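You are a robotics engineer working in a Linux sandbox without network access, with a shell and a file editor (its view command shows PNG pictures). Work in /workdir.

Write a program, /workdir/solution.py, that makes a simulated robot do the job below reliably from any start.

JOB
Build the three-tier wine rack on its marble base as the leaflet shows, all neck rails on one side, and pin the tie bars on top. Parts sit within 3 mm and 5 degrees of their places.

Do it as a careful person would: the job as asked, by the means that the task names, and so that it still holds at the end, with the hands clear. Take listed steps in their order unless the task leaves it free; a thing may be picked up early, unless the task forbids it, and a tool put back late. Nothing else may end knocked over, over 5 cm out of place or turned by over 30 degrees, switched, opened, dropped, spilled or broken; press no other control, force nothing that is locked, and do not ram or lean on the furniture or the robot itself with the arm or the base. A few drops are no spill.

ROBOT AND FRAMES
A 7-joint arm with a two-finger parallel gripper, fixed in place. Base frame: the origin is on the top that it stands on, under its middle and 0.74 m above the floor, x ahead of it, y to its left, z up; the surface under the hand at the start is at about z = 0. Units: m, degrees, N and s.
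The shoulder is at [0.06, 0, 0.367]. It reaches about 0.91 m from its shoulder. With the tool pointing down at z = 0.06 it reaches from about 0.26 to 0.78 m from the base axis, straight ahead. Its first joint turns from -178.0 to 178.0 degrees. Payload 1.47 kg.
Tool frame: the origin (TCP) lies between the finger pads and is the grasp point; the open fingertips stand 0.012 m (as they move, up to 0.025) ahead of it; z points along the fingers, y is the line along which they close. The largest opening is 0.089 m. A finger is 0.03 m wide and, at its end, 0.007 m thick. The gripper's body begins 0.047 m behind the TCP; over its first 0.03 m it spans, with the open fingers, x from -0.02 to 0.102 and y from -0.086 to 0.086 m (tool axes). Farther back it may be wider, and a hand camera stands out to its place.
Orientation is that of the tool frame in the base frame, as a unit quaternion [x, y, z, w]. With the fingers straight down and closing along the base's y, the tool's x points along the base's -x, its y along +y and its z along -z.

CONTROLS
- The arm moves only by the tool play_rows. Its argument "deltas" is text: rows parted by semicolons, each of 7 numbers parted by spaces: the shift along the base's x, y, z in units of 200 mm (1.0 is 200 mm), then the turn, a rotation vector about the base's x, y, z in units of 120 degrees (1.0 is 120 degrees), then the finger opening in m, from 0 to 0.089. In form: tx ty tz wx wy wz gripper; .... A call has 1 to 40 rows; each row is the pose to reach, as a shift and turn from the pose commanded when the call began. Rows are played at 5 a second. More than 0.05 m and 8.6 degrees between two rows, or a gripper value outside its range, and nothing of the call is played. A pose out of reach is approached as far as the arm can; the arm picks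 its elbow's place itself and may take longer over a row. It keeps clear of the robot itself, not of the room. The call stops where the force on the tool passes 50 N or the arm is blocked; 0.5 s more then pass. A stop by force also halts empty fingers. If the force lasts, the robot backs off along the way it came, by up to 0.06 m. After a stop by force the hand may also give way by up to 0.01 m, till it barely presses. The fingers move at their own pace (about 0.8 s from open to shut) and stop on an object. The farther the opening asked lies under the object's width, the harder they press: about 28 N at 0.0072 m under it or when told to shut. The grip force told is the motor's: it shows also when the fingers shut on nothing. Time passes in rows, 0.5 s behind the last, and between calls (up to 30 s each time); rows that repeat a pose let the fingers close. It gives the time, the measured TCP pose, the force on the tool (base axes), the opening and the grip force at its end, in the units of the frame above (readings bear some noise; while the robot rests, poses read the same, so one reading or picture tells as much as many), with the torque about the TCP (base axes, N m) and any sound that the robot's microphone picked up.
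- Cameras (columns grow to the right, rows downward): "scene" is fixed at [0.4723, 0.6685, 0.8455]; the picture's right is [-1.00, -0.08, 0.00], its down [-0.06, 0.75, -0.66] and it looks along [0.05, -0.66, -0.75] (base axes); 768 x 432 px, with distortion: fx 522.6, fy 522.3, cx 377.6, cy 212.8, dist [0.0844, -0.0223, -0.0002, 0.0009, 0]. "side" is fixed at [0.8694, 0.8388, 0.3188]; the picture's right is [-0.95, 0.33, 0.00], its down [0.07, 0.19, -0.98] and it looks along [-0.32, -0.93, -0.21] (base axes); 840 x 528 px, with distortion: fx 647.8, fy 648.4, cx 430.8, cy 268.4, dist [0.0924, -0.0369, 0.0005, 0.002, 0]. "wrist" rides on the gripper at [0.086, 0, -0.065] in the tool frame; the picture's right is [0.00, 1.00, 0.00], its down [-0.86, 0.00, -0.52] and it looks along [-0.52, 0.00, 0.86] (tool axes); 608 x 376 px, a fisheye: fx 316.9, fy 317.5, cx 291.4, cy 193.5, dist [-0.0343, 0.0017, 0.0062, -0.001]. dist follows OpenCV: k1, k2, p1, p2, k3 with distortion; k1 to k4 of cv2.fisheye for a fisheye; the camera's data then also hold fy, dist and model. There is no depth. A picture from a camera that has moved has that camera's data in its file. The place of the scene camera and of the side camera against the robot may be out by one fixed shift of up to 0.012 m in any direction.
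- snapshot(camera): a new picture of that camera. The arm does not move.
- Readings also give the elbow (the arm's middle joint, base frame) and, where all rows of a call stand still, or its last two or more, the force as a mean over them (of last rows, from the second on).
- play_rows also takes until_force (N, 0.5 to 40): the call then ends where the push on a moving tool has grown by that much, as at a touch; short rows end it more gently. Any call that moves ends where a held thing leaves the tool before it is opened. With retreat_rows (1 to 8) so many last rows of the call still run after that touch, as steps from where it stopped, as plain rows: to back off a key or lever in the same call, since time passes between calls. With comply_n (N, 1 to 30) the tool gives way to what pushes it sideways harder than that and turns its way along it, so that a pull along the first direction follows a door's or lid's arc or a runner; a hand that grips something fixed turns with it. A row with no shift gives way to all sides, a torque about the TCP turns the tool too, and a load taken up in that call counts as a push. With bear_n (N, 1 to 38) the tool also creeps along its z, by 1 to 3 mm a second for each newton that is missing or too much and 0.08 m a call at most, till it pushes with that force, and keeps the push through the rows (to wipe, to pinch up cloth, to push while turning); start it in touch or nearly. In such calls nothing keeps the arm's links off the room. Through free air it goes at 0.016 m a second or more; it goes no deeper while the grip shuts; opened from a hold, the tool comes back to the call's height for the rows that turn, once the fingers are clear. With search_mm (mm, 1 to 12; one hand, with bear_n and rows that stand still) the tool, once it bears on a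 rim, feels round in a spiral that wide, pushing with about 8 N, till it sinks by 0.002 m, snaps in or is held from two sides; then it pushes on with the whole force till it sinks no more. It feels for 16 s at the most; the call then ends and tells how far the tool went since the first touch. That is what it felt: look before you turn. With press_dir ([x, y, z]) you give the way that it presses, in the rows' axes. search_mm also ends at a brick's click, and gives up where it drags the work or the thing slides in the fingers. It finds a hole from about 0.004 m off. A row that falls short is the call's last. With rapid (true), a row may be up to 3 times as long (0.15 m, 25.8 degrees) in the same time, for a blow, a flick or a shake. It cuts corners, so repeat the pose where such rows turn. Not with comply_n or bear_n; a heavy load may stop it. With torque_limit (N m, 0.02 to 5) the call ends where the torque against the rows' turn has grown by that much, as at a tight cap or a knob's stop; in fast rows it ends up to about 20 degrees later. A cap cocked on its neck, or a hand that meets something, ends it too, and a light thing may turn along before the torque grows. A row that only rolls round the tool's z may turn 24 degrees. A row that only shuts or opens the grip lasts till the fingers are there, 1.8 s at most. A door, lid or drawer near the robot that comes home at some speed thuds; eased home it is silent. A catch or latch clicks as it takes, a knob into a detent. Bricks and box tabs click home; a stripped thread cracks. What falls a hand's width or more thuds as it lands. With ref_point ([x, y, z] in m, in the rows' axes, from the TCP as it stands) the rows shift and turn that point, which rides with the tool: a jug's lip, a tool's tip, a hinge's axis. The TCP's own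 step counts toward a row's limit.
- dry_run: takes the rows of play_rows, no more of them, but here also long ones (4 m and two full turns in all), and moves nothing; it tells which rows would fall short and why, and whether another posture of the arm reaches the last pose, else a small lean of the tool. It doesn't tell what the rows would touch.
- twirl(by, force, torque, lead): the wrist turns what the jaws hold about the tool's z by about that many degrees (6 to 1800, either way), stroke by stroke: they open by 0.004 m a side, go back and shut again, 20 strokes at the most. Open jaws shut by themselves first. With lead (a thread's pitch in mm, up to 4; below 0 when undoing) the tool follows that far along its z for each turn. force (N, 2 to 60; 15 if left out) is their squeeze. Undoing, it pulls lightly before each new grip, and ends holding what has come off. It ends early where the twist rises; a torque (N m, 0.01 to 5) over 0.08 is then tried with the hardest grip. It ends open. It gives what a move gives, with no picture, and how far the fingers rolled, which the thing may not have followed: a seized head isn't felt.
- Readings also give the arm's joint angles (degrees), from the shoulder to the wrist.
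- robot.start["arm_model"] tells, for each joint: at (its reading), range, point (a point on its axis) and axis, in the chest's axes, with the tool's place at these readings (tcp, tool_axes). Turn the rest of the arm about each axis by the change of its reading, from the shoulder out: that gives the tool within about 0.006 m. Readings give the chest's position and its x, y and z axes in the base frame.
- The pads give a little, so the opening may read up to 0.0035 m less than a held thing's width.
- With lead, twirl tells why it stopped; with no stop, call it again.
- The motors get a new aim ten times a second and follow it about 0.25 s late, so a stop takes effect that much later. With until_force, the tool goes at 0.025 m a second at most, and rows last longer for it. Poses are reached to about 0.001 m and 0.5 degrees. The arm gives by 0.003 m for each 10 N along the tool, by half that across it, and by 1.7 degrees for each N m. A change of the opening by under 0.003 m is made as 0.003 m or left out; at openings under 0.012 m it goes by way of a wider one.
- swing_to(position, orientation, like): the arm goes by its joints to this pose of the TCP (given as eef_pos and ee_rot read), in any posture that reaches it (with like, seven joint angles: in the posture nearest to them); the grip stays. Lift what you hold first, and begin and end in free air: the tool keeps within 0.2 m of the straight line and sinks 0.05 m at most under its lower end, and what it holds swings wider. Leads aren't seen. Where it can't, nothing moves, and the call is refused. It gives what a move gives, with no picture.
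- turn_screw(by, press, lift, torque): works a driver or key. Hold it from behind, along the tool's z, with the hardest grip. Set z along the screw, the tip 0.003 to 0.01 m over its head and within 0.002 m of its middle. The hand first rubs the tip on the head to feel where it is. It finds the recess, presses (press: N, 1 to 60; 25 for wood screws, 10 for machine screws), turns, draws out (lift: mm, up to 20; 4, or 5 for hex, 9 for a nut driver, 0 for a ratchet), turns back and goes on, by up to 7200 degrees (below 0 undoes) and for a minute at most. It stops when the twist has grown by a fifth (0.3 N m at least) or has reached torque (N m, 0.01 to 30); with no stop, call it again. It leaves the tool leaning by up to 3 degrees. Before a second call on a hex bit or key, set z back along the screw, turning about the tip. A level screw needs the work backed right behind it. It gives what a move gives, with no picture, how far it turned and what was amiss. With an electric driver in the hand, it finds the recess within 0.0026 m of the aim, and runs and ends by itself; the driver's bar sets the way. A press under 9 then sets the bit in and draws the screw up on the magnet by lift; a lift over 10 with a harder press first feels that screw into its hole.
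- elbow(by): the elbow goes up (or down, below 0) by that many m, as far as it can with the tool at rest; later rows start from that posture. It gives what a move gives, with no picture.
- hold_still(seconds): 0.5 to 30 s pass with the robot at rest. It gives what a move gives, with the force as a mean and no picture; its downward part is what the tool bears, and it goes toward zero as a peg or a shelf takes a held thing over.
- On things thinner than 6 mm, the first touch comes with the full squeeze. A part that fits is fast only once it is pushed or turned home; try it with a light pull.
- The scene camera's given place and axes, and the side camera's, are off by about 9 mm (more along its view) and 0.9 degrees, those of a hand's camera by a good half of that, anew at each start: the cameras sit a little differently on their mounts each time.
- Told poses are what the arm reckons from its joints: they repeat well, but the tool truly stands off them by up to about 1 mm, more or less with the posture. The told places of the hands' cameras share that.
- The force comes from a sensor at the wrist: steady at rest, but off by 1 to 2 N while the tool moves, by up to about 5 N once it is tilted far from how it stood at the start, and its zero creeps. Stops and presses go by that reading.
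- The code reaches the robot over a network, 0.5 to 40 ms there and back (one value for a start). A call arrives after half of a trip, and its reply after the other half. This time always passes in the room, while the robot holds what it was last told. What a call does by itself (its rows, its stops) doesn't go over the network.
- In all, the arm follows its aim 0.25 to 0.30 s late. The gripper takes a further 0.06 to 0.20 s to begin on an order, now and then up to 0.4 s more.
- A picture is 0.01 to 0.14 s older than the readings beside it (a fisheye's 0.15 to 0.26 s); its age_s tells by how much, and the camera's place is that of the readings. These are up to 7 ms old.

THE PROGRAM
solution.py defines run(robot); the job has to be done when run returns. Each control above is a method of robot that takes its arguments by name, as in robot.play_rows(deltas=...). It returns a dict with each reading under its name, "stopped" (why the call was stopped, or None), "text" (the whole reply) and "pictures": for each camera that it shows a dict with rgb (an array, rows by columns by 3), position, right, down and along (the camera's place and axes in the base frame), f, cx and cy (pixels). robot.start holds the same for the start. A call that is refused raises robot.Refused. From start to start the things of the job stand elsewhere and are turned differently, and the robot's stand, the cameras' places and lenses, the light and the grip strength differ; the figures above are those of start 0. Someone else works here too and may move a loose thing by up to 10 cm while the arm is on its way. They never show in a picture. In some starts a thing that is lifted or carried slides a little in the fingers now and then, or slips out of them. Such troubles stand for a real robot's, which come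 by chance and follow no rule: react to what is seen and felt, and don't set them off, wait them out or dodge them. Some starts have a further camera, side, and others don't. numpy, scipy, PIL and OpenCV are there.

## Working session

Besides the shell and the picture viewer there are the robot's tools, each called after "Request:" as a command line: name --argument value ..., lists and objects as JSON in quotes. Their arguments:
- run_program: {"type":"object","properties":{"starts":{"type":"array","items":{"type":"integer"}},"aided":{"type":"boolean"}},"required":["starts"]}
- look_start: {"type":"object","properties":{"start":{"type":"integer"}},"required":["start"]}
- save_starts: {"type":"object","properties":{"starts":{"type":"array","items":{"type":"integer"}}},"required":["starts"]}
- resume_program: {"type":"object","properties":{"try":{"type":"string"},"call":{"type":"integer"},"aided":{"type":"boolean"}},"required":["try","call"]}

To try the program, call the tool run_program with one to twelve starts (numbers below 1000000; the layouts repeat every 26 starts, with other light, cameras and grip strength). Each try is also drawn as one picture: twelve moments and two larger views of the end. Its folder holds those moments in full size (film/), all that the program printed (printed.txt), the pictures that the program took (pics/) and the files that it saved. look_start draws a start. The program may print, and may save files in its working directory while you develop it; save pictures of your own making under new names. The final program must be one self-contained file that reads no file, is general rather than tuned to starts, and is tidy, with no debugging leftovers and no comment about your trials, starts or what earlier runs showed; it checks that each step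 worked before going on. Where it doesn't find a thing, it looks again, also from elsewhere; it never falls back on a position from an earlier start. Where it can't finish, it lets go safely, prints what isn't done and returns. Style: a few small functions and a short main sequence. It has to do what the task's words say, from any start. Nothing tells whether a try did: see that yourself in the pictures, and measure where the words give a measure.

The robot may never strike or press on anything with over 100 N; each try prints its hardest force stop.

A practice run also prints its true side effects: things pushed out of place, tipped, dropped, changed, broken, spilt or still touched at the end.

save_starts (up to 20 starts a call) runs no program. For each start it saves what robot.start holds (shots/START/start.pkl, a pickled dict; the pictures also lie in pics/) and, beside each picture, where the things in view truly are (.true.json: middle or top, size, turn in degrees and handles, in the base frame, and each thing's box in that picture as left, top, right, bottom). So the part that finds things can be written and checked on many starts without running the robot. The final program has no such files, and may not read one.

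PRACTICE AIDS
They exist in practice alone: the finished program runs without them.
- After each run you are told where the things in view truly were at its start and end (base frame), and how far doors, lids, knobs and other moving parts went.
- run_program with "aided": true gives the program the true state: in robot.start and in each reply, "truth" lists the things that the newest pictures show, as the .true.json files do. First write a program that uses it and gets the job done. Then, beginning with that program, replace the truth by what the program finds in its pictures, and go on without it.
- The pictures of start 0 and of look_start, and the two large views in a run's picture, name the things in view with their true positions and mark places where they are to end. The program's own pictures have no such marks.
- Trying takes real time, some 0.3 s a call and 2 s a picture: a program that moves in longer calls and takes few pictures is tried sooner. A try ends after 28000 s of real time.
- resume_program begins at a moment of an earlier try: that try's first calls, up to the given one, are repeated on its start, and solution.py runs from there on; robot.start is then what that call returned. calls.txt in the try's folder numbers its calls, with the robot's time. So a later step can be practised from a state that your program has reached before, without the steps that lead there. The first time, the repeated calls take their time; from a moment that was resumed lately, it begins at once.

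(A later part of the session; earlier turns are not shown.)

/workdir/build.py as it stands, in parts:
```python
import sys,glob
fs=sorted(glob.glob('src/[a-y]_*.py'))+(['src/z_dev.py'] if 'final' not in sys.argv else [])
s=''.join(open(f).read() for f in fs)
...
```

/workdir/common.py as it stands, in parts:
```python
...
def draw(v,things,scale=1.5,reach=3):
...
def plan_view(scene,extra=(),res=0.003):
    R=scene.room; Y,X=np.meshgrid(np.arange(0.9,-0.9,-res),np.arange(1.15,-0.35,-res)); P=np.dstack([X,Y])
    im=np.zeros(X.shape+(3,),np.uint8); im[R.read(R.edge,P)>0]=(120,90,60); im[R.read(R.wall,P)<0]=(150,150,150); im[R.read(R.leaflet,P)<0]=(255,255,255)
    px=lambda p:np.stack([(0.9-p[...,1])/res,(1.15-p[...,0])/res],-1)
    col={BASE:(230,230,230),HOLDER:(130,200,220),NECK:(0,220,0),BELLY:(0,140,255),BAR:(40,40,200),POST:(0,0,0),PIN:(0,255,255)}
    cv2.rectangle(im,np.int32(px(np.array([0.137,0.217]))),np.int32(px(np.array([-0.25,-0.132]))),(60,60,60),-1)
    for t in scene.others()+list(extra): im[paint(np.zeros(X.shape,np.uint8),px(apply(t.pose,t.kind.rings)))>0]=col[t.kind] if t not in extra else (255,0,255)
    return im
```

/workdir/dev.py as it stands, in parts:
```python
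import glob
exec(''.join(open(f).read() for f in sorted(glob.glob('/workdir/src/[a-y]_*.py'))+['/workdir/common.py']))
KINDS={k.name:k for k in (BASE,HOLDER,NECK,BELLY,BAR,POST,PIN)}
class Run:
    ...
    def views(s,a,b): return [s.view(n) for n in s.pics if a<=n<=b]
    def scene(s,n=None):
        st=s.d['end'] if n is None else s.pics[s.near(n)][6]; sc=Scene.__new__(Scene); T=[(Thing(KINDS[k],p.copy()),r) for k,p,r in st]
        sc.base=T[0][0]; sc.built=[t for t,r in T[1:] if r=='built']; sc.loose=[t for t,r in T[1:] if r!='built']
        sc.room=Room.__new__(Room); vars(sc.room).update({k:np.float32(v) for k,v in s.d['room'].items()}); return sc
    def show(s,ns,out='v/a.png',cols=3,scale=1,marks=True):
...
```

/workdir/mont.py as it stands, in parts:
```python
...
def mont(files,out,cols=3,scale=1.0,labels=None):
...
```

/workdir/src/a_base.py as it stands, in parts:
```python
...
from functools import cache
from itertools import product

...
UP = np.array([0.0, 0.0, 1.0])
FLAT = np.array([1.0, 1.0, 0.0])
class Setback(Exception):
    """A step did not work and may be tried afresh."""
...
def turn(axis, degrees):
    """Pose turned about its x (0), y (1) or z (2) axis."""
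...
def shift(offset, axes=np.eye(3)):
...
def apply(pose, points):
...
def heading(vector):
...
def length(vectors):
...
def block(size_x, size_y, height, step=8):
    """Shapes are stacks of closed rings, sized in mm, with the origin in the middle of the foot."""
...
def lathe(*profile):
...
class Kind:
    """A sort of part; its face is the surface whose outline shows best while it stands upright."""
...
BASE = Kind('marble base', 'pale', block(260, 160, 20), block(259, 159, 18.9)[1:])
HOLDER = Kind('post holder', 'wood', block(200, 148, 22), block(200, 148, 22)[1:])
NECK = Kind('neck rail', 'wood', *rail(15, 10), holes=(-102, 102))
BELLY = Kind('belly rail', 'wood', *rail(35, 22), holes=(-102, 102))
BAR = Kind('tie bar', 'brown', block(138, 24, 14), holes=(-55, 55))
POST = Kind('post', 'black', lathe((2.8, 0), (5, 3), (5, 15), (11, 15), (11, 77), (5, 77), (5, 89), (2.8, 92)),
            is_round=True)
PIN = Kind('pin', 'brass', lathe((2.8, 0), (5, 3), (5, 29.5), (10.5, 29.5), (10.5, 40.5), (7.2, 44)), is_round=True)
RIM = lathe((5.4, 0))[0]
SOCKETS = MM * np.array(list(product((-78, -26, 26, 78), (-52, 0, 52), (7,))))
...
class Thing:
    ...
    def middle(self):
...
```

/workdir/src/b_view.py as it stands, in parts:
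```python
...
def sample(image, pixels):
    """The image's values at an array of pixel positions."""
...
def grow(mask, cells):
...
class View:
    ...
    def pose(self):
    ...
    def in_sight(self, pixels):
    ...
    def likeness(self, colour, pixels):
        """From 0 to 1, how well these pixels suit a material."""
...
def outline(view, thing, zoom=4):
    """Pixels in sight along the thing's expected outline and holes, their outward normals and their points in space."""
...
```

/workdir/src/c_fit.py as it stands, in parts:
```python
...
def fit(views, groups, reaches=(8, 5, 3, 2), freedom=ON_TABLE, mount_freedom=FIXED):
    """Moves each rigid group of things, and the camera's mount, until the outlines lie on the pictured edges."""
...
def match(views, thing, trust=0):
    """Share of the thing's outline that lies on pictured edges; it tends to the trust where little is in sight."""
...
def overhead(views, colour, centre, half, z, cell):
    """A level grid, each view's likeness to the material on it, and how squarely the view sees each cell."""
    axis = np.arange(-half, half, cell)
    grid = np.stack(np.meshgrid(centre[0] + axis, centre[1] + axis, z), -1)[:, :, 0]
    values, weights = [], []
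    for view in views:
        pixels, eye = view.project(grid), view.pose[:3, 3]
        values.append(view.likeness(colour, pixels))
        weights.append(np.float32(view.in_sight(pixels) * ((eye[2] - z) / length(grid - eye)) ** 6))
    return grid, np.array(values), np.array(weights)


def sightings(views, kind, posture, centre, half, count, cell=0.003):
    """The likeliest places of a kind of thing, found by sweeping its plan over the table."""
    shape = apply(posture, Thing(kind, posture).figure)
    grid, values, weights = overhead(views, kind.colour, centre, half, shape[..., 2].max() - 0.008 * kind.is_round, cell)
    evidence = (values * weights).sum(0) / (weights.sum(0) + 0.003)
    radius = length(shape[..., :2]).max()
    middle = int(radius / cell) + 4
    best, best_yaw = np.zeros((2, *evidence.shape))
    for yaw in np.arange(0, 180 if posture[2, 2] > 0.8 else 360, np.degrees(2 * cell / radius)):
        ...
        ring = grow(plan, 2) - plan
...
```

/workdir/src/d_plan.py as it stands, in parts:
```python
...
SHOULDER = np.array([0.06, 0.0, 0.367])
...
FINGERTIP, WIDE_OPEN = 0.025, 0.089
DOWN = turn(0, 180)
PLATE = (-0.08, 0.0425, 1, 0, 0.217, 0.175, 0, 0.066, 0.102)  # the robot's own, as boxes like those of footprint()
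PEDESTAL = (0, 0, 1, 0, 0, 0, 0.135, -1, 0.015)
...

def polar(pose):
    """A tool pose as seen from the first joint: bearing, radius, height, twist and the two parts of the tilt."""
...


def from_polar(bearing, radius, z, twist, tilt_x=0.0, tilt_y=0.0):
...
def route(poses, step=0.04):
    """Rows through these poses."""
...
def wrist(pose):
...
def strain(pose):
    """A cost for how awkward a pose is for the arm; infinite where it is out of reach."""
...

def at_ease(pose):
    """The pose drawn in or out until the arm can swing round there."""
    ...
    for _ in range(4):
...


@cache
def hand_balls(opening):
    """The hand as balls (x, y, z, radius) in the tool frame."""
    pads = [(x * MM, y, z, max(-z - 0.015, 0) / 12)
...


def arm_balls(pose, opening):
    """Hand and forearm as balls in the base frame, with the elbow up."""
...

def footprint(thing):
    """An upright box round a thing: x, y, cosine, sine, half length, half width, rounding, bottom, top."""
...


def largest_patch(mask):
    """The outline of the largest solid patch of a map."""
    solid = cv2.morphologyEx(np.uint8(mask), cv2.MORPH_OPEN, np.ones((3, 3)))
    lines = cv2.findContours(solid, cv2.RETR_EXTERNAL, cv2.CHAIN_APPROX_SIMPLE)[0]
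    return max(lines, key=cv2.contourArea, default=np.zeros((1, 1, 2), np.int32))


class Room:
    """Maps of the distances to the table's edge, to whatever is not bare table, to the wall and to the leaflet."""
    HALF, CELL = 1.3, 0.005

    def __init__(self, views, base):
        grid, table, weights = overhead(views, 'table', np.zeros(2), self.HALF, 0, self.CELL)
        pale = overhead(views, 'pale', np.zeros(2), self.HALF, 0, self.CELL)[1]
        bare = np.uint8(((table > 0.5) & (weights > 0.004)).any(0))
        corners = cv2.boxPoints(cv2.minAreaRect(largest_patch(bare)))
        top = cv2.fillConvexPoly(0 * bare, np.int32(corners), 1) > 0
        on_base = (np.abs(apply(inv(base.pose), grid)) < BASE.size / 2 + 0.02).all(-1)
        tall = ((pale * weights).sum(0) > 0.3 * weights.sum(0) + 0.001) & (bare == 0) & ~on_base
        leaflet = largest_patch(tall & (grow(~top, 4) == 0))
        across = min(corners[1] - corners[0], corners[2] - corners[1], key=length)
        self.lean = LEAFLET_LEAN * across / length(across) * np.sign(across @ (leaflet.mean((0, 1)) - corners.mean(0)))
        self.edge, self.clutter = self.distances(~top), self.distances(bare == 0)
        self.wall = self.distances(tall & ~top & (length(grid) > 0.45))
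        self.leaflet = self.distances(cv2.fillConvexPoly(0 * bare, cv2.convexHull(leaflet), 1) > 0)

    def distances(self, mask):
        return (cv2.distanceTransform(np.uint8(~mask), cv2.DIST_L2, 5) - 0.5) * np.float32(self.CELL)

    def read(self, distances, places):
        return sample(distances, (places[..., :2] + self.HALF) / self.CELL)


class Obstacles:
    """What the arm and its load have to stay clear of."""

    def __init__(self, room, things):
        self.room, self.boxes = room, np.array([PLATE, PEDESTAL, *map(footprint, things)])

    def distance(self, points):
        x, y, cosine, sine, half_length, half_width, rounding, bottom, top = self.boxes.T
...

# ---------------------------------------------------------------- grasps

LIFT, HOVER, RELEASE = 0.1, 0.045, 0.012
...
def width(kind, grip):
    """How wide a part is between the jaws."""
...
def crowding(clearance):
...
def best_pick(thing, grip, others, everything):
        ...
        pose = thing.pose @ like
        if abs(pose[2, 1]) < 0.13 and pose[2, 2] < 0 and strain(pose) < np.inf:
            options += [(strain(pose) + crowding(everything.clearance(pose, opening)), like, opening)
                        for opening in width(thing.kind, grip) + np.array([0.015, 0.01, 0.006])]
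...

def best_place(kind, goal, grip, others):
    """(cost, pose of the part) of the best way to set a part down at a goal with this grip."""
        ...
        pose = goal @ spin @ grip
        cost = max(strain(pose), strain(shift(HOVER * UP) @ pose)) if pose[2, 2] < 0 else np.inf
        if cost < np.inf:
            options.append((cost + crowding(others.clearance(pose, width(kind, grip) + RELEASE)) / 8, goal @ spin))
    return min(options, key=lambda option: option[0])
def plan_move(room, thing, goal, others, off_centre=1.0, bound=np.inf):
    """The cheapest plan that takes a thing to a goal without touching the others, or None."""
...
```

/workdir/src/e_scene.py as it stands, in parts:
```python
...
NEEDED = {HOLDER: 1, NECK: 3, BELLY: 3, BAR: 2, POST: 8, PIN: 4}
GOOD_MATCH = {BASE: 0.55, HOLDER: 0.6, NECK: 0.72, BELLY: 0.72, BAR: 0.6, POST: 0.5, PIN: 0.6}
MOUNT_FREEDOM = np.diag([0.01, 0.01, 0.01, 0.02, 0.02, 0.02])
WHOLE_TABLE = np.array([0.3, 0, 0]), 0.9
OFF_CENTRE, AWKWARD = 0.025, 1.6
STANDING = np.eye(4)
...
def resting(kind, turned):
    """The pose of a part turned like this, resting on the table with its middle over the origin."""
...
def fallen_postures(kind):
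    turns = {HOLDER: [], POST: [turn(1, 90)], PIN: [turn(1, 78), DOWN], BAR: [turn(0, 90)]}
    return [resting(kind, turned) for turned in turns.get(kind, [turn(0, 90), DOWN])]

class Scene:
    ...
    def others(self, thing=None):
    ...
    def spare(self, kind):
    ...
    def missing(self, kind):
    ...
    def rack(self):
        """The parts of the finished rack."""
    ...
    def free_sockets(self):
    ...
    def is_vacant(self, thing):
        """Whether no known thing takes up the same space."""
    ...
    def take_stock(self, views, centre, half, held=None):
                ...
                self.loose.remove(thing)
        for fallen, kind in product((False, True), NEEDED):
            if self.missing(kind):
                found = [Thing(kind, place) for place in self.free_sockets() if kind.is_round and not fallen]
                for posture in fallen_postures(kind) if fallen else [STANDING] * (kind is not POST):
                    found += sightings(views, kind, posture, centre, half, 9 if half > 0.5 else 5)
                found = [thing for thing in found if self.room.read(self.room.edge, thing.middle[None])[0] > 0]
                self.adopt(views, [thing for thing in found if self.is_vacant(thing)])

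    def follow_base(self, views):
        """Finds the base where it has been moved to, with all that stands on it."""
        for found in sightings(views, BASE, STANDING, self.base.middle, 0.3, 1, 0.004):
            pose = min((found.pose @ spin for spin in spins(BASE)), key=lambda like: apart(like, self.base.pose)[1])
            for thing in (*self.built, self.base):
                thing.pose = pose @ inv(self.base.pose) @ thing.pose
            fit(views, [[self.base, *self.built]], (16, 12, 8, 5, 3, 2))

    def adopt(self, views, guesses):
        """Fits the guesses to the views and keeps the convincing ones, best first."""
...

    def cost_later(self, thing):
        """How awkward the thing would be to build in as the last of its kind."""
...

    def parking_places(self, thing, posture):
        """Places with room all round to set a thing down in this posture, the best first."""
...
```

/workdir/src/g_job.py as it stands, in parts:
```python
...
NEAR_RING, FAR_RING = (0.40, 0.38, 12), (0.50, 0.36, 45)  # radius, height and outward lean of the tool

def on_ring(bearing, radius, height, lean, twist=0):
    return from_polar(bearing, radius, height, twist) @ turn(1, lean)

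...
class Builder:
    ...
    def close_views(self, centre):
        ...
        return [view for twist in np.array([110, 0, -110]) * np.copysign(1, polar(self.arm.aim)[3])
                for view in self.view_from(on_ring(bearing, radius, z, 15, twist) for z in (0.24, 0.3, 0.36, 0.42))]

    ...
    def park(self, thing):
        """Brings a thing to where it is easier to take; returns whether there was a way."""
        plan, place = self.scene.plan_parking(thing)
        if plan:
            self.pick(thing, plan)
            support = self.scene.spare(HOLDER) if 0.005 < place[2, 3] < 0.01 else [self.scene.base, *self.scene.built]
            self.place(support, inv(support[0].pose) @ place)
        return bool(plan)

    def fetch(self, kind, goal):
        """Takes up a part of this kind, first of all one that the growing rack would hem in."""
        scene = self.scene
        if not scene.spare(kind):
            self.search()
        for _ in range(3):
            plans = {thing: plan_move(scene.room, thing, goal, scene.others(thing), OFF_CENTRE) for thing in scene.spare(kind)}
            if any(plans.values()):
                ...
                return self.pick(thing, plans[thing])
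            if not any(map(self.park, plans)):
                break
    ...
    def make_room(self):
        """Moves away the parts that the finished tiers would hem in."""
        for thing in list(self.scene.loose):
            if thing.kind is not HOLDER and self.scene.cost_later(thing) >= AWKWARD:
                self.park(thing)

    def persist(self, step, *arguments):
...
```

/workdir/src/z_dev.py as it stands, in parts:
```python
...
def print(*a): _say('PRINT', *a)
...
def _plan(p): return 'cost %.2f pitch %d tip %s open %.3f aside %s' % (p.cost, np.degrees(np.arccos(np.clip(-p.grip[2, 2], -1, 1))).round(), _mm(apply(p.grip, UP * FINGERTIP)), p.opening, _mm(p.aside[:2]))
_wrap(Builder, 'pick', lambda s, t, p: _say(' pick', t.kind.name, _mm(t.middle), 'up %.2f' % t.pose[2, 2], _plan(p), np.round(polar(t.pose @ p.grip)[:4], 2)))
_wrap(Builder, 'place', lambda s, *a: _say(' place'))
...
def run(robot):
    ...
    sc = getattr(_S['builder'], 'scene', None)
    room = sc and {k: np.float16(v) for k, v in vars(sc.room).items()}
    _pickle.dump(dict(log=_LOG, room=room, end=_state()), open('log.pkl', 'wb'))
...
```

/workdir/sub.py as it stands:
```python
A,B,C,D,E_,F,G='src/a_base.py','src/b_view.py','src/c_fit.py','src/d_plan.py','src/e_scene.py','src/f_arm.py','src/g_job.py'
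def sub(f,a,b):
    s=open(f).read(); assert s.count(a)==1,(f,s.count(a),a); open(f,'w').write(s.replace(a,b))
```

View /workdir/v/a.png

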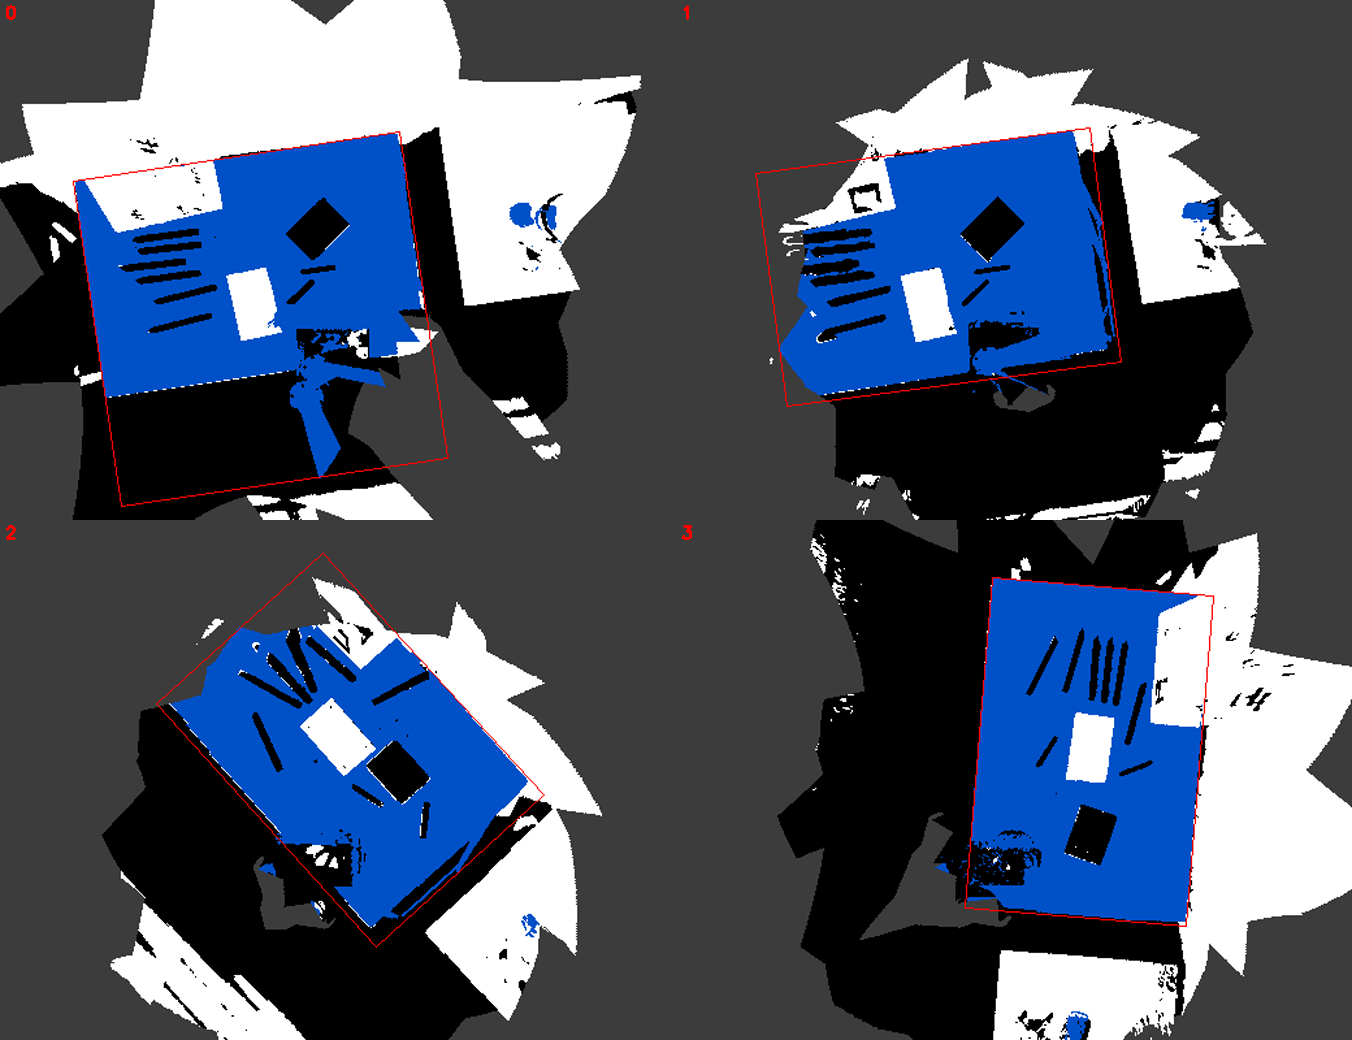

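```bash
cd /workdir && python3 - <<'E'
from dev import *
ims=[]
for s,hi_ in ((209,95),(210,110)):
    r=Run(s); sc=r.scene(); V=r.views(2,hi_); R=sc.room
    for v in V:
        if len(v.crowd)<5: v.crowd=r.scene(40).others()
    cells=np.argwhere(R.leaflet<0)[:,::-1]*R.CELL-R.HALF
    a=min(heading(R.lean)+np.arange(-12,12,.5),key=lambda a:-((cells-cells.mean(0))@turn(2,a)[:2,0]).min())
    T=turn(2,a-90); loc=cells@T[:2,:2]; lo,hi=loc.min(0),loc.max(0)
    x=lo[0]+0.21 if abs(lo[0])<abs(hi[0]) else hi[0]-0.21
    out=[]
    for w,h,th in product((420,424),(297,302,307),(1,4)):
        t=Thing(Kind('leaflet','pale',block(w,th,h)),T@shift([x,lo[1],0.005])@turn(0,-27.5))
        VV=[v for v in V if len(outline(v,t)[0])>60]
        fit(VV,[[t]],(8,5,3,2,2),np.diag([.02]*3+[.1]*3)); f=apply(t.pose,[0,-th/2000,0]); lean=np.arccos(t.pose[2,2])
        out.append((round(float(match(VV,t)),3),w,h,th,'lean %.1f z %.1f foot %.1f x %.1f yaw %.1f'%(np.degrees(lean),f[2]*1000,(f@T[:3,1]-f[2]*np.tan(lean)-lo[1])*1000,(f@T[:3,0]-x)*1000,heading(t.pose[:3,0]@T[:3,:3])),t))
    out.sort(key=lambda o:-o[0]); print(*[o[:-1] for o in out[:5]],sep='\n'); print(); t=out[0][-1]
    k=np.argsort([-len(outline(v,t)[0]) for v in V])[:3]; ims+=[draw(V[i],[t],1) for i in k]
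mont(ims,'v/a.png',3)
E
```

```text
(0.842, 420, 302, 1, 'lean 27.5 z 7.0 foot -4.6 x 0.7 yaw 0.7')
(0.841, 420, 307, 1, 'lean 27.5 z 7.0 foot -4.7 x 0.7 yaw 0.7')
(0.837, 420, 297, 1, 'lean 27.7 z 7.0 foot -4.7 x 0.6 yaw 0.7')
(0.831, 420, 297, 4, 'lean 27.2 z 7.0 foot -4.6 x 0.5 yaw 0.7')
(0.831, 420, 302, 4, 'lean 27.1 z 7.0 foot -4.6 x 0.4 yaw 0.7')

(0.682, 420, 302, 1, 'lean 27.6 z 5.6 foot -2.0 x -2.1 yaw 0.0')
(0.674, 420, 307, 1, 'lean 27.6 z 5.7 foot -2.0 x -2.1 yaw 0.0')
(0.671, 420, 297, 1, 'lean 27.8 z 5.8 foot -2.1 x -2.0 yaw 0.0')
(0.664, 420, 302, 4, 'lean 27.3 z 5.8 foot -2.1 x -2.3 yaw 0.0')
(0.65, 420, 297, 4, 'lean 27.5 z 6.0 foot -2.3 x -2.2 yaw -0.0')
```

View /workdir/v/a.png

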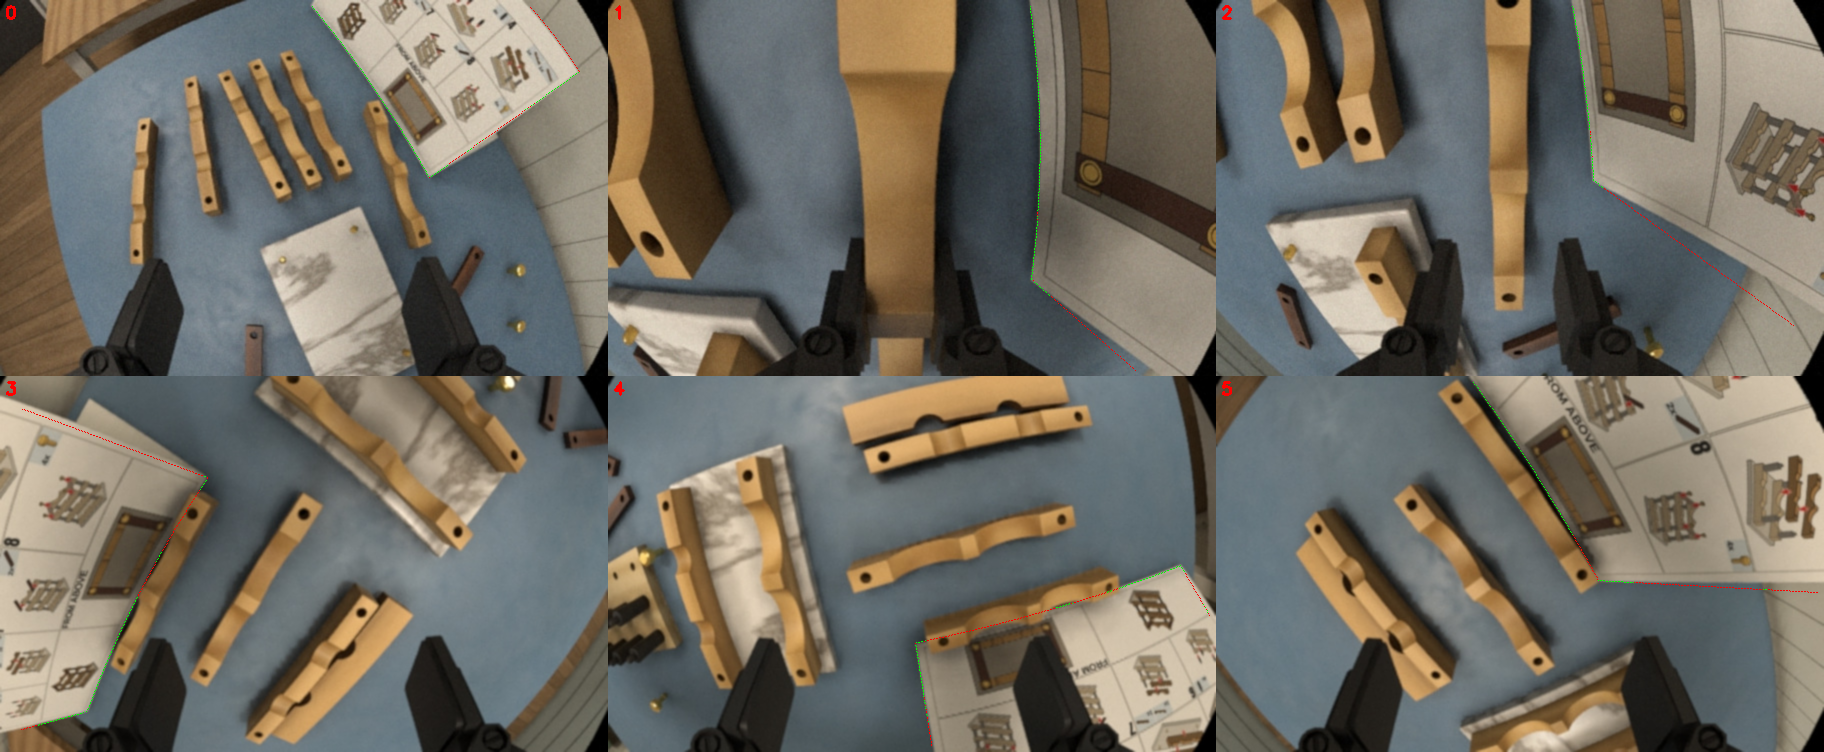

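```bash
cd /workdir && python3 - <<'E'
from dev import *
ims=[]
for s,hi_ in ((209,95),(210,110)):
    r=Run(s); sc=r.scene(); V=r.views(2,hi_); R=sc.room
    for v in V:
        if len(v.crowd)<5: v.crowd=r.scene(40).others()
    cells=np.argwhere(R.leaflet<0)[:,::-1]*R.CELL-R.HALF
    a=min(heading(R.lean)+np.arange(-12,12,.5),key=lambda a:-((cells-cells.mean(0))@turn(2,a)[:2,0]).min())
    T=turn(2,a-90); loc=cells@T[:2,:2]; lo,hi=loc.min(0),loc.max(0)
    x=lo[0]+0.21 if abs(lo[0])<abs(hi[0]) else hi[0]-0.21
    out=[]
    for w,h,th in product((420,424),(297,304,311),(1,4)):
        t=Thing(Kind('leaflet','pale',block(w,h,th)),T@shift([x,lo[1],0.003])@turn(0,65)@shift([0,h/2000,-th/1000]))
        VV=[v for v in V if len(outline(v,t)[0])>60]
        fit(VV,[[t]],(8,5,3,2,2),np.diag([.02]*3+[.1]*3)); f=apply(t.pose,[0,-h/2000,th/1000]); lean=np.arcsin(t.pose[2,2])
        out.append((round(float(match(VV,t)),3),w,h,th,'lean %.1f z %.1f foot %.1f x %.1f yaw %.1f'%(np.degrees(lean),f[2]*1000,(f@T[:3,1]-f[2]*np.tan(lean)-lo[1])*1000,(f@T[:3,0]-x)*1000,heading(t.pose[:3,0]@T[:3,:3])),t))
    out.sort(key=lambda o:-o[0]); print(*[o[:-1] for o in out[:4]],sep='\n'); t=out[0][-1]
    if s==210:
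        for n in (40,110): 
            b=min(r.scene(n).spare(BELLY),key=lambda b:b.middle[1]); print('rail gap',(apply(inv(t.pose),b.points)[:,2]-t.kind.size[2]).min())
E
```

```text
(0.889, 420, 304, 4, 'lean 28.0 z 6.7 foot -4.3 x -0.1 yaw 0.5')
(0.886, 420, 311, 4, 'lean 27.9 z 6.7 foot -4.3 x -0.0 yaw 0.5')
(0.882, 420, 297, 1, 'lean 28.1 z 6.8 foot -4.4 x 0.3 yaw 0.6')
(0.877, 420, 297, 4, 'lean 27.7 z 6.8 foot -4.3 x 0.0 yaw 0.5')
(0.851, 420, 297, 1, 'lean 29.6 z 6.0 foot -2.5 x -2.4 yaw -0.1')
(0.827, 420, 311, 1, 'lean 29.2 z 5.9 foot -2.4 x -2.4 yaw -0.0')
(0.817, 420, 297, 4, 'lean 29.0 z 6.2 foot -2.6 x -2.7 yaw -0.1')
(0.815, 420, 304, 1, 'lean 29.0 z 5.8 foot -2.2 x -2.3 yaw -0.0')
rail gap 0.012182948003576888
rail gap -0.0003788645401933124
```

```bash
cd /workdir && python3 - <<'E'
from sub import *
import re
sub(A,"RIM = lathe","""LEAFLET = Kind('leaflet', 'pale', block(420, 302, 2))
RIM = lathe""")
s=open(D).read()
a=s.index("PLATE = ("); b=s.index("def polar")
s=s[:a]+'''STAND = [Thing(Kind('plate', 'black', block(434, 350, 36)), shift([-0.08, 0.0425, 0.066])),
         Thing(Kind('pedestal', 'black', lathe((135, 0), (135, 15)), is_round=True), np.eye(4))]


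'''+s[b:]
a=s.index("def at_ease"); b=s.index("@cache\ndef hand_balls")
s=s[:a]+'''def at_ease(pose, farthest=1.0):
    """The pose drawn in or out until the arm can swing round there, with the wrist no farther out than this."""
    outward = turn(2, polar(pose)[0])[:3, 0]
    for _ in range(4):
        arm = wrist(pose) - SHOULDER
        change = min(np.clip(arm @ outward, 0.25, farthest) - arm @ outward, 0.62 - length(arm))
        pose = shift(change * outward) @ pose
    return pose


'''+s[b:]
a=s.index("def footprint"); b=s.index("# ---------------------------------------------------------------- grasps")
s=s[:a]+'''def largest_patch(mask):
    """The map with only its largest solid patch left."""
    labels = cv2.connectedComponents(cv2.morphologyEx(np.uint8(mask), cv2.MORPH_OPEN, np.ones((3, 3))))[1]
    if not labels.any():
        raise Setback('the table and its leaflet are not in sight')
    return labels == np.bincount(labels[labels > 0]).argmax()


def find_leaflet(views, places, backward):
    """The leaflet that covers these places on the table and leans back roughly toward this heading."""
    frames = [turn(2, backward - 90 + angle) for angle in range(-15, 16)]
    frame = max(frames, key=lambda turned: np.min((places - places.mean(0)) @ turned[:3, 1]))
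    x, y, _ = apply(inv(frame), places).T
    middle = min(x.min() + LEAFLET.size[0] / 2, x.max() - LEAFLET.size[0] / 2, key=lambda m: -m * np.ptp(x) * 0 + 0)
    middle = x.min() + LEAFLET.size[0] / 2 if x.mean() > 0 else x.max() - LEAFLET.size[0] / 2
    leaflet = Thing(LEAFLET, frame @ shift([middle, y.min(), 0.0055]) @ turn(0, 62) @ shift([0, LEAFLET.size[1] / 2, 0]))
    fit(views, [[leaflet]], (12, 8, 5, 3, 2))
    return leaflet


class Room:
    """The leaflet, and maps of the distances to the table's edge, to whatever is not bare table and to the wall."""
    HALF, CELL = 1.3, 0.005

    def __init__(self, views, base):
        grid, table = overhead(views, 'table', np.zeros(2), self.HALF, 0, self.CELL)
        pale = overhead(views, 'pale', np.zeros(2), self.HALF, 0, self.CELL)[1]
        bare = largest_patch((table > 0.45) & (length(grid - STAND[0].middle) > 0.3))
        corners = cv2.boxPoints(cv2.minAreaRect(cv2.findNonZero(np.uint8(bare))))
        top = cv2.fillConvexPoly(np.zeros(bare.shape, np.uint8), np.int32(corners), 1) > 0
        on_base = (np.abs(apply(inv(base.pose), grid)) < BASE.size / 2 + 0.02).all(-1)
        tall = (pale > 0.3) & (table < 0.04) & ~on_base
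        covered = largest_patch(tall & (grow(~top, 4) == 0))
        across = min(corners[1] - corners[0], corners[2] - corners[1], key=length)
        across *= np.sign(across @ (grid[covered].mean(0) - grid[top].mean(0))[:2])
        self.leaflet = find_leaflet(views, grid[covered], heading(across))
        self.edge, self.clutter = self.distances(~top), self.distances(table < 0.2)
        self.wall = self.distances(tall & ~top & (length(grid) > 0.45))

    def distances(self, mask):
        return (cv2.distanceTransform(np.uint8(~mask), cv2.DIST_L2, 5) - 0.5) * np.float32(self.CELL)

    def read(self, distances, places):
        return sample(distances, (places[..., :2] + self.HALF) / self.CELL)


class Obstacles:
    """What the arm and its load have to stay clear of: the room, and things as boxes or cylinders."""

    def __init__(self, room, things):
        self.room, things = room, [*STAND, room.leaflet, *things]
        self.axes = np.concatenate([thing.pose[:3, :3] for thing in things], 1)
        self.middles = np.concatenate([thing.middle @ thing.pose[:3, :3] for thing in things])
        self.radii = np.array([thing.kind.size[0] / 2 * thing.kind.is_round for thing in things])
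        self.halves = np.concatenate([thing.kind.size / 2 * (UP if thing.kind.is_round else 1) for thing in things])

    def distance(self, points):
        beyond = np.maximum(np.abs(points[:, :3] @ self.axes - self.middles) - self.halves, 0) ** 2
        squares = np.maximum(np.sqrt(beyond[:, ::3] + beyond[:, 1::3]) - self.radii, 0) ** 2 + beyond[:, 2::3]
        return np.minimum(np.sqrt(squares.min(1)), self.room.read(self.room.wall, points) - 0.01 - 0.1 * points[:, 2])

    def clearance(self, pose, opening, load=np.zeros((0, 3))):
        """How near the arm comes to anything, with the points of a load in the tool frame."""
        balls = np.r_[arm_balls(pose, opening), np.insert(apply(pose, load), 3, 0, axis=1)]
        return np.min(np.minimum(self.distance(balls), balls[:, 2] + 0.001) - balls[:, 3])


def transit(start, end, obstacles, opening, load):
    """Rows of the lowest way from one pose to another that keeps well clear of the obstacles."""
    def gap(pose):
        return min(obstacles.clearance(pose, opening, load), 0.025)

    def climb(pose, height):
        steps = [shift(share * max(height - pose[2, 3], 0) * UP) @ pose for share in (1, 0.75, 0.5, 0.25)]
        return next((step for step in steps if strain(step) < np.inf and gap(step) >= gap(pose)), pose), steps[0]

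    best_cost, best = np.inf, None
    for height in np.arange(min(start[2, 3], end[2, 3]), 0.55, 0.025):
        (up, over), (down, across) = climb(start, height), climb(end, height)
        for farthest in (0.62, 0.42, 0.28) if height < best_cost else ():
            corners = [start, up, at_ease(over, farthest), at_ease(across, farthest), down, end]
            gaps = np.array([gap(row) for row in [start] + route(corners, 0.02)])
            cost = height + np.sum(0.002 + 5 * (0.025 - gaps))
            if cost < best_cost and gaps.min() > min(0.005, gaps[0] - 0.001, gaps[-1] - 0.001):
                best_cost, best = cost, corners
    if best is None:
        raise Setback('there is no clear way')
    return route(best)


'''+s[b:]
s=s.replace("    middle = min(x.min() + LEAFLET.size[0] / 2, x.max() - LEAFLET.size[0] / 2, key=lambda m: -m * np.ptp(x) * 0 + 0)\n","")
open(D,'w').write(s)
sub(D,"if abs(pose[2, 1]) < 0.13 and pose[2, 2] < 0 and strain(pose) < np.inf:\n            options += [(strain(pose) + crowding","if pose[2, 2] < -0.6 and strain(pose) < np.inf:\n            options += [(strain(pose) + 2 * abs(pose[2, 1]) + crowding")
sub(D,"            options.append((cost + crowding(others.clearance(pose, width(kind, grip) + RELEASE)) / 8, goal @ spin))","""            room = min(others.clearance(pose, width(kind, grip) + spare) for spare in (0, RELEASE))
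            options.append((cost + crowding(room) / 8, goal @ spin))""")
sub(D,"if pose[2, 2] < 0 else np.inf","if pose[2, 2] < -0.6 else np.inf")
sub(C,'''    """A level grid, each view's likeness to the material on it, and how squarely the view sees each cell."""''','''    """A level grid and its likeness to the material, with most weight on the views that see a cell squarely."""''')
sub(C,'''    values, weights = [], []
''','''    total, weights = 0, 0.003
''')
sub(C,'''        values.append(view.likeness(colour, pixels))
        weights.append(np.float32(view.in_sight(pixels) * ((eye[2] - z) / length(grid - eye)) ** 6))
    return grid, np.array(values), np.array(weights)
''','''        weight = view.in_sight(pixels) * ((eye[2] - z) / length(grid - eye)) ** 6
        total, weights = total + weight * view.likeness(colour, pixels), weights + weight
    return grid, total / weights
''')
sub(C,'''    grid, values, weights = overhead(views, kind.colour, centre, half, shape[..., 2].max() - 0.008 * kind.is_round, cell)
    evidence = (values * weights).sum(0) / (weights.sum(0) + 0.003)
''','''    grid, evidence = overhead(views, kind.colour, centre, half, shape[..., 2].max() - 0.008 * kind.is_round, cell)
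''')
sub(E_,"turns.get(kind, [turn(0, 90), DOWN])","turns.get(kind, [turn(0, roll) for roll in (45, 90, 135, 180)])")
s=open(E_).read()
a=s.index("        for fallen, kind in product((False, True), NEEDED):"); b=s.index("    def follow_base")
s=s[:a]+'''        for fallen, kind in product((False, True), NEEDED):
            if self.missing(kind):
                self.adopt(views, self.guesses(views, kind, fallen, centre, half), fallen)

    def guesses(self, views, kind, fallen, centre, half):
        """Where things of this kind may stand or lie: in the holder's sockets, on the table, the base or the holder."""
        found = [thing for posture in (fallen_postures(kind) if fallen else [STANDING] * (kind is not POST))
                 for thing in sightings(views, kind, posture, centre, half, 9 if half > 0.5 else 6)]
        for thing, slab in product(found, (self.base, *self.spare(HOLDER))):
            if (np.abs(apply(inv(slab.pose), thing.middle)) < slab.kind.size / 2)[:2].all():
                thing.pose = shift(UP * slab.kind.size) @ thing.pose
        found += [Thing(kind, place) for place in self.free_sockets() if kind.is_round and not fallen]
        return [thing for thing in found if self.room.read(self.room.edge, thing.middle[None]) > 0 and self.is_vacant(thing)]

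'''+s[b:]
a=s.index("    def adopt("); b=s.index("    def cost_later")
s=s[:a]+'''    def adopt(self, views, guesses, fallen):
        """Fits the guesses to the views and keeps the convincing ones, best first; fallen ones may also be propped up."""
        rated = []
        for view in views:
            view.crowd = self.others()
        for thing in guesses:
            fit(views, [[thing]])
            rated.append((match(views, thing), thing))
            if fallen:
                propped = Thing(thing.kind, thing.pose)
                fit(views, [[propped]], (8, 5, 3, 2, 2), ANYHOW)
                rated.append((match(views, propped) - 0.08 - (propped.points[:, 2].min() < -0.004), propped))
        for score, thing in sorted(rated, key=lambda pair: -pair[0]):
            twin = {NECK: BELLY, BELLY: NECK}.get(thing.kind)
            if score > (0.5 if fallen else GOOD_MATCH[thing.kind]) and self.missing(thing.kind) and self.is_vacant(thing):
                if not twin or score > match(views, Thing(twin, thing.pose)) - 0.08 * fallen:
                    self.loose.append(thing)

'''+s[b:]
a=s.index("    def parking_places(")
s=s[:a]+'''    def parking_places(self, thing, posture, count):
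        """Places with room all round to set a thing down in this posture, the best first."""
        obstacles, shape = Obstacles(self.room, self.others(thing) + self.rack()), Thing(thing.kind, posture).points[::5]
        rated = []
        for bearing, radius, yaw in product(range(-126, 109, 6), np.arange(0.33, 0.64, 0.05), range(0, 360, 45)):
            place = from_polar(bearing, radius, 0, yaw) @ DOWN
            points = apply(place, shape) * FLAT
            gap = min(self.room.read(self.room.clutter, points).min(), self.room.read(self.room.edge, points).min() / 3)
            if gap > 0.015:
                gap = min(gap, obstacles.distance(points).min(), obstacles.distance(points + 0.1 * UP).min() / 2, 0.05)
                rated += [(length(place[:3, 3] - thing.middle) + abs(radius - 0.48) - 20 * gap, place)] * int(gap > 0.015)
        return [place @ posture for _, place in sorted(rated, key=lambda pair: pair[0])[:count]]

    def plan_parking(self, thing):
        """(plan, place) that brings a thing nearer to standing upright in the open, or None.

        A rail on its side can only be righted by way of standing on its end.
        """
        kind, others = thing.kind, self.others(thing)

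        def first_plan(part, places):
            plans = ((plan_move(self.room, part, place, others), place) for place in places)
            return next((pair for pair in plans if pair[0]), None)

        upright = self.parking_places(thing, STANDING, 24 * (kind is not POST)) + self.free_sockets() * kind.is_round
        upright = list(islice((place for place in upright if self.cost_later(Thing(kind, place)) < AWKWARD), 6))
        if thing.upright or kind.is_round:
            return first_plan(thing, upright)
        on_end = (place for place in self.parking_places(thing, resting(kind, turn(1, 90)), 24)
                  if first_plan(Thing(kind, place), upright))
        lying = self.parking_places(thing, resting(kind, turn(0, 90)), 6)
        return first_plan(thing, upright) or first_plan(thing, islice(on_end, 8)) or first_plan(thing, lying)


'''
s=s.replace("WHOLE_TABLE = ","ANYHOW = np.diag([0.02, 0.02, 0.01, 0.3, 0.3, 0.1])\nWHOLE_TABLE = ")
open(E_,'w').write(s)
sub(A,"from itertools import product","from itertools import islice, product")
sub(G,'''    return from_polar(bearing, radius, height, twist) @ turn(1, lean)''','''    return from_polar(bearing, radius, height, twist) @ shift([back, 0, 0]) @ turn(1, lean)''')
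sub(G,"lean, twist=0):","lean, twist=0, back=0.0):")
sub(G,"on_ring(bearing, radius, z, 15, twist)","on_ring(bearing, radius, z, 10, twist, 0.05)")
sub(G,'''        plan, place = self.scene.plan_parking(thing)
        if plan:
''','''        plan, place = self.scene.plan_parking(thing) or (None, None)
        if plan:
''')
sub(G,'''        return bool(plan)
''','''        return bool(plan)

    def disentangle(self, things):
        """Parks one of these things or else a neighbour that is in their way; returns whether there was a way."""
        neighbours = [other for thing in things for other in self.scene.loose
                      if other.kind is not HOLDER and cKDTree(thing.points).query(other.points)[0].min() < 0.03]
        return any(map(self.park, dict.fromkeys([*things, *neighbours])))
''')
sub(G,'''        for _ in range(3):
            plans''','''        for _ in range(6):
            plans''')
sub(G,"if not any(map(self.park, plans)):","if not self.disentangle(plans):")
sub(G,'''        for thing in list(self.scene.loose):
            if thing.kind is not HOLDER and self.scene.cost_later(thing) >= AWKWARD:
                self.park(thing)
''','''        for _ in range(12):
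            parts = sorted((thing for thing in self.scene.loose if thing.kind is not HOLDER), key=lambda t: -t.middle[2])
            if not self.disentangle([thing for thing in parts if self.scene.cost_later(thing) >= AWKWARD]):
                break
''')
sub('src/z_dev.py',"{k: np.float16(v) for k, v in vars(sc.room).items()}","{k: v.pose if k == 'leaflet' else np.float16(v) for k, v in vars(sc.room).items()}")
sub('src/z_dev.py',"np.round(polar(t.pose @ p.grip)[:4], 2)","'az %d r %.2f z %.2f tw %d' % tuple(polar(t.pose @ p.grip)[:4])")
sub('dev.py',"{k:np.float32(v) for k,v in s.d['room'].items()}","{k:Thing(LEAFLET,v) if k=='leaflet' else np.float32(v) for k,v in s.d['room'].items()}")
sub('common.py',"; im[R.read(R.leaflet,P)<0]=(255,255,255)","")
sub('common.py',"col={BASE","col={LEAFLET:(255,255,255),BASE")
sub('common.py',"scene.others()+list(extra)","[R.leaflet]+scene.others()+list(extra)")
E
python3 - <<'E'
import os; os.chdir('/workdir')
from dev import *
ims=[]
for s,hi in ((208,99),(211,99),(210,35)):
    r=Run(s); V=r.views(2,hi); sc=r.scene(110); t0=time.time(); sc.room=Room(V,sc.base); print(s,match(V,sc.room.leaflet),time.time()-t0)
    extra=[]
    if s==210:
        for t in sc.loose:
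            if t.kind in(NECK,BELLY,BAR):
                t0=time.time(); c=sc.cost_later(t); pp=sc.plan_parking(t); print(t.kind.name,np.round(t.middle,3),c,pp and (round(pp[0].cost,2),np.round(pp[1][:3,3],2),np.round(apply(pp[0].grip,UP*FINGERTIP),3)),round(time.time()-t0,1))
        sc.loose=[t for t in sc.loose if not(t.kind is NECK and t.upright)]; t=sc.spare(NECK)[0]
        for i in range(2):
            t0=time.time(); pp=sc.plan_parking(t); print(pp and (round(pp[0].cost,2),np.round(pp[1][:3],2),np.round(pp[0].grip[:3],3)),round(time.time()-t0,1))
            t.pose=best_place(t.kind,pp[1],pp[0].grip,Obstacles(sc.room,sc.others(t)))[1]; extra.append(Thing(NECK,t.pose))
    else:
        t0=time.time(); rows=transit(V[-1].tool,on_ring(60,*FAR_RING),Obstacles(sc.room,[]),0.089,np.zeros((0,3))); print(np.round([polar(p)[1:3] for p in rows[::4]],2).tolist(),time.time()-t0)
    ims.append(plan_view(sc,extra))
mont(ims,'v/a.png',3)
E
```

```text
Traceback (most recent call last):
  File "<stdin>", line 5, in <module>
  File "/workdir/dev.py", line 18, in scene
    sc.base=T[0][0]; sc.built=[t for t,r in T[1:] if r=='built']; sc.loose=[t for t,r in T[1:] if r!='built']
            ~^^^
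IndexError: list index out of range
```

View /workdir/v/a.png

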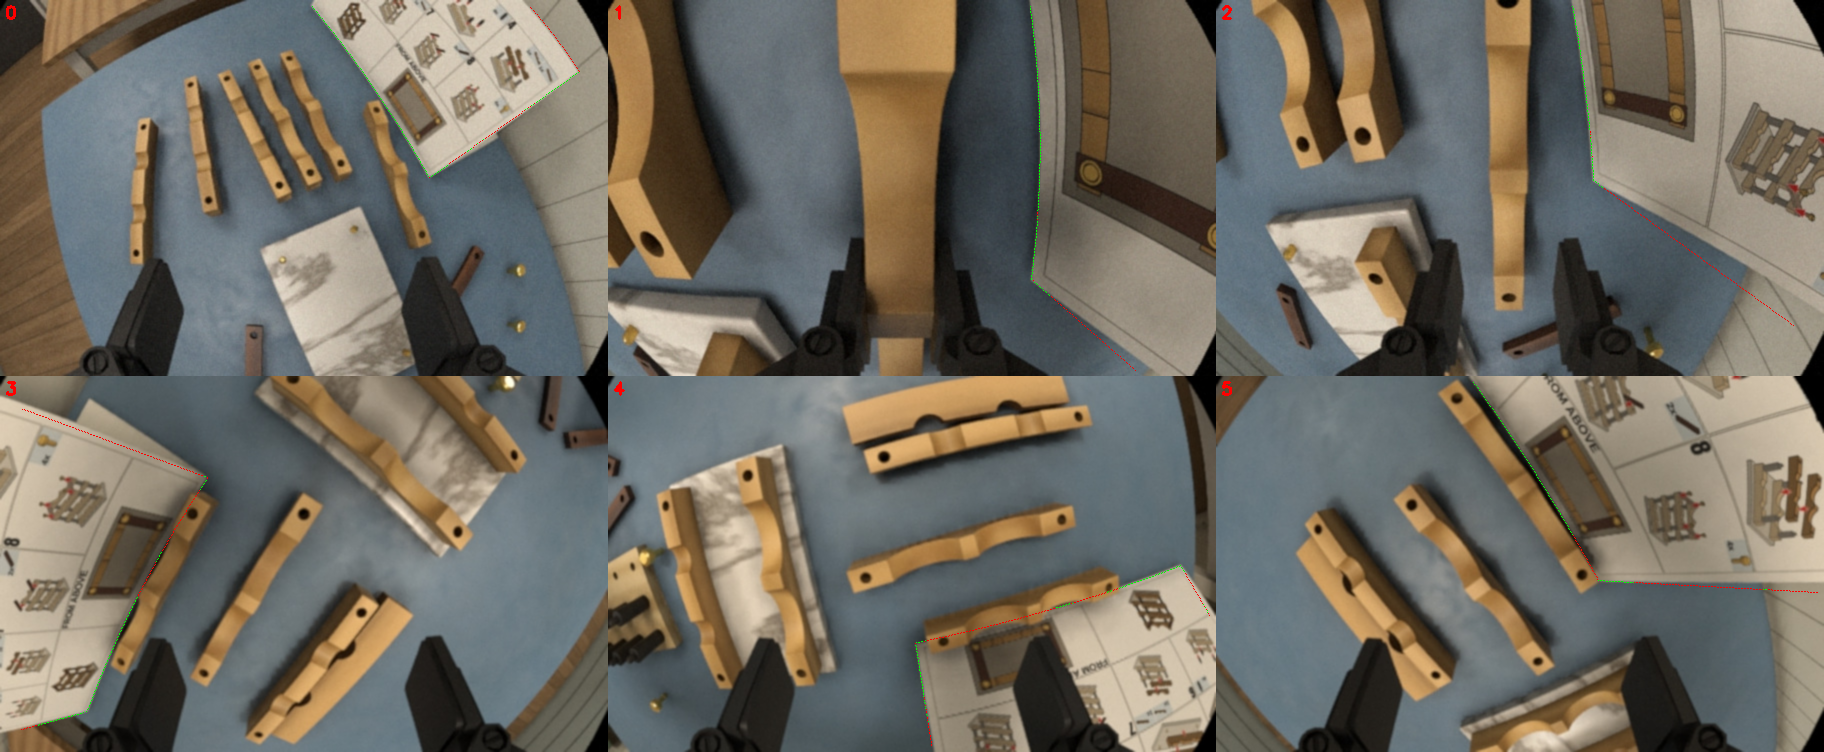

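```bash
cd /workdir && cat > t9.py <<'E'
from dev import *
ims=[]
for s,hi in ((208,99),(211,99),(210,35)):
    r=Run(f'010_start{s}'); V=r.views(2,hi); sc=r.scene(110 if s==210 else None); t0=time.time(); sc.room=Room(V,sc.base); print(s,match(V,sc.room.leaflet),time.time()-t0)
    extra=[]
    if s==210:
        for t in sc.loose:
            if t.kind in(NECK,BELLY,BAR):
                t0=time.time(); c=sc.cost_later(t); pp=sc.plan_parking(t); print(t.kind.name,np.round(t.middle,3),c,pp and (round(pp[0].cost,2),np.round(pp[1][:3,3],2),np.round(apply(pp[0].grip,UP*FINGERTIP),3)),round(time.time()-t0,1))
        sc.loose=[t for t in sc.loose if not(t.kind is NECK and t.upright)]; t=sc.spare(NECK)[0]
        for i in range(2):
            t0=time.time(); pp=sc.plan_parking(t); print(pp and (round(pp[0].cost,2),np.round(pp[1][:3],2).tolist(),np.round(pp[0].grip[:3],3).tolist()),round(time.time()-t0,1))
            t.pose=best_place(t.kind,pp[1],pp[0].grip,Obstacles(sc.room,sc.others(t)))[1]; extra.append(Thing(NECK,t.pose))
    else:
        t0=time.time(); rows=transit(V[-1].tool,on_ring(60,*FAR_RING),Obstacles(sc.room,[]),0.089,np.zeros((0,3))); print(np.round([polar(p)[1:3] for p in rows[::4]],2).tolist(),time.time()-t0)
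    ims.append(plan_view(sc,extra))
mont(ims,'v/a.png',3,0.8)
E
python3 t9.py
```

```text
208 0.6225806451612903 0.8102207183837891Traceback (most recent call last):
  File "/workdir/t9.py", line 15, in <module>
    t0=time.time(); rows=transit(V[-1].tool,on_ring(60,*FAR_RING),Obstacles(sc.room,[]),0.089,np.zeros((0,3))); print(np.round([polar(p)[1:3] for p in rows[::4]],2).tolist(),time.time()-t0)
                         ~~~~~~~^^^^^^^^^^^^^^^^^^^^^^^^^^^^^^^^^^^^^^^^^^^^^^^^^^^^^^^^^^^^^^^^^^^^^^^^^^^^^^
  File "<string>", line 543, in transit
dev.Setback: there is no clear way
```

```bash
cd /workdir && python3 - <<'E'
from dev import *
r=Run('010_start208'); V=r.views(2,99); sc=r.scene(); sc.room=Room(V,sc.base); O=Obstacles(sc.room,[])
print([int(polar(v.tool)[0]) for v in V])
for b in range(-135,61,15): print(b,round(O.clearance(on_ring(b,*NEAR_RING),0.089),3),end='; ')
cv2.imwrite('v/a.png',plan_view(sc)); r.show([18,20,22,23],'v/b.png',2,0.7)
a=cv2.imread('v/a.png'); b=cv2.imread('v/b.png'); cv2.imwrite('v/a.png',np.hstack([a,b[:500]]))
E
```

```text
[-39, -7, 23, 55, -71, -103, -134]
-135 -0.065; -120 -0.056; -105 -0.012; -90 0.061; -75 0.072; -60 0.137; -45 0.159; -30 0.171; -15 0.213; 0 0.283; 15 0.366; 30 0.352; 45 0.322; 60 0.308; 
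```

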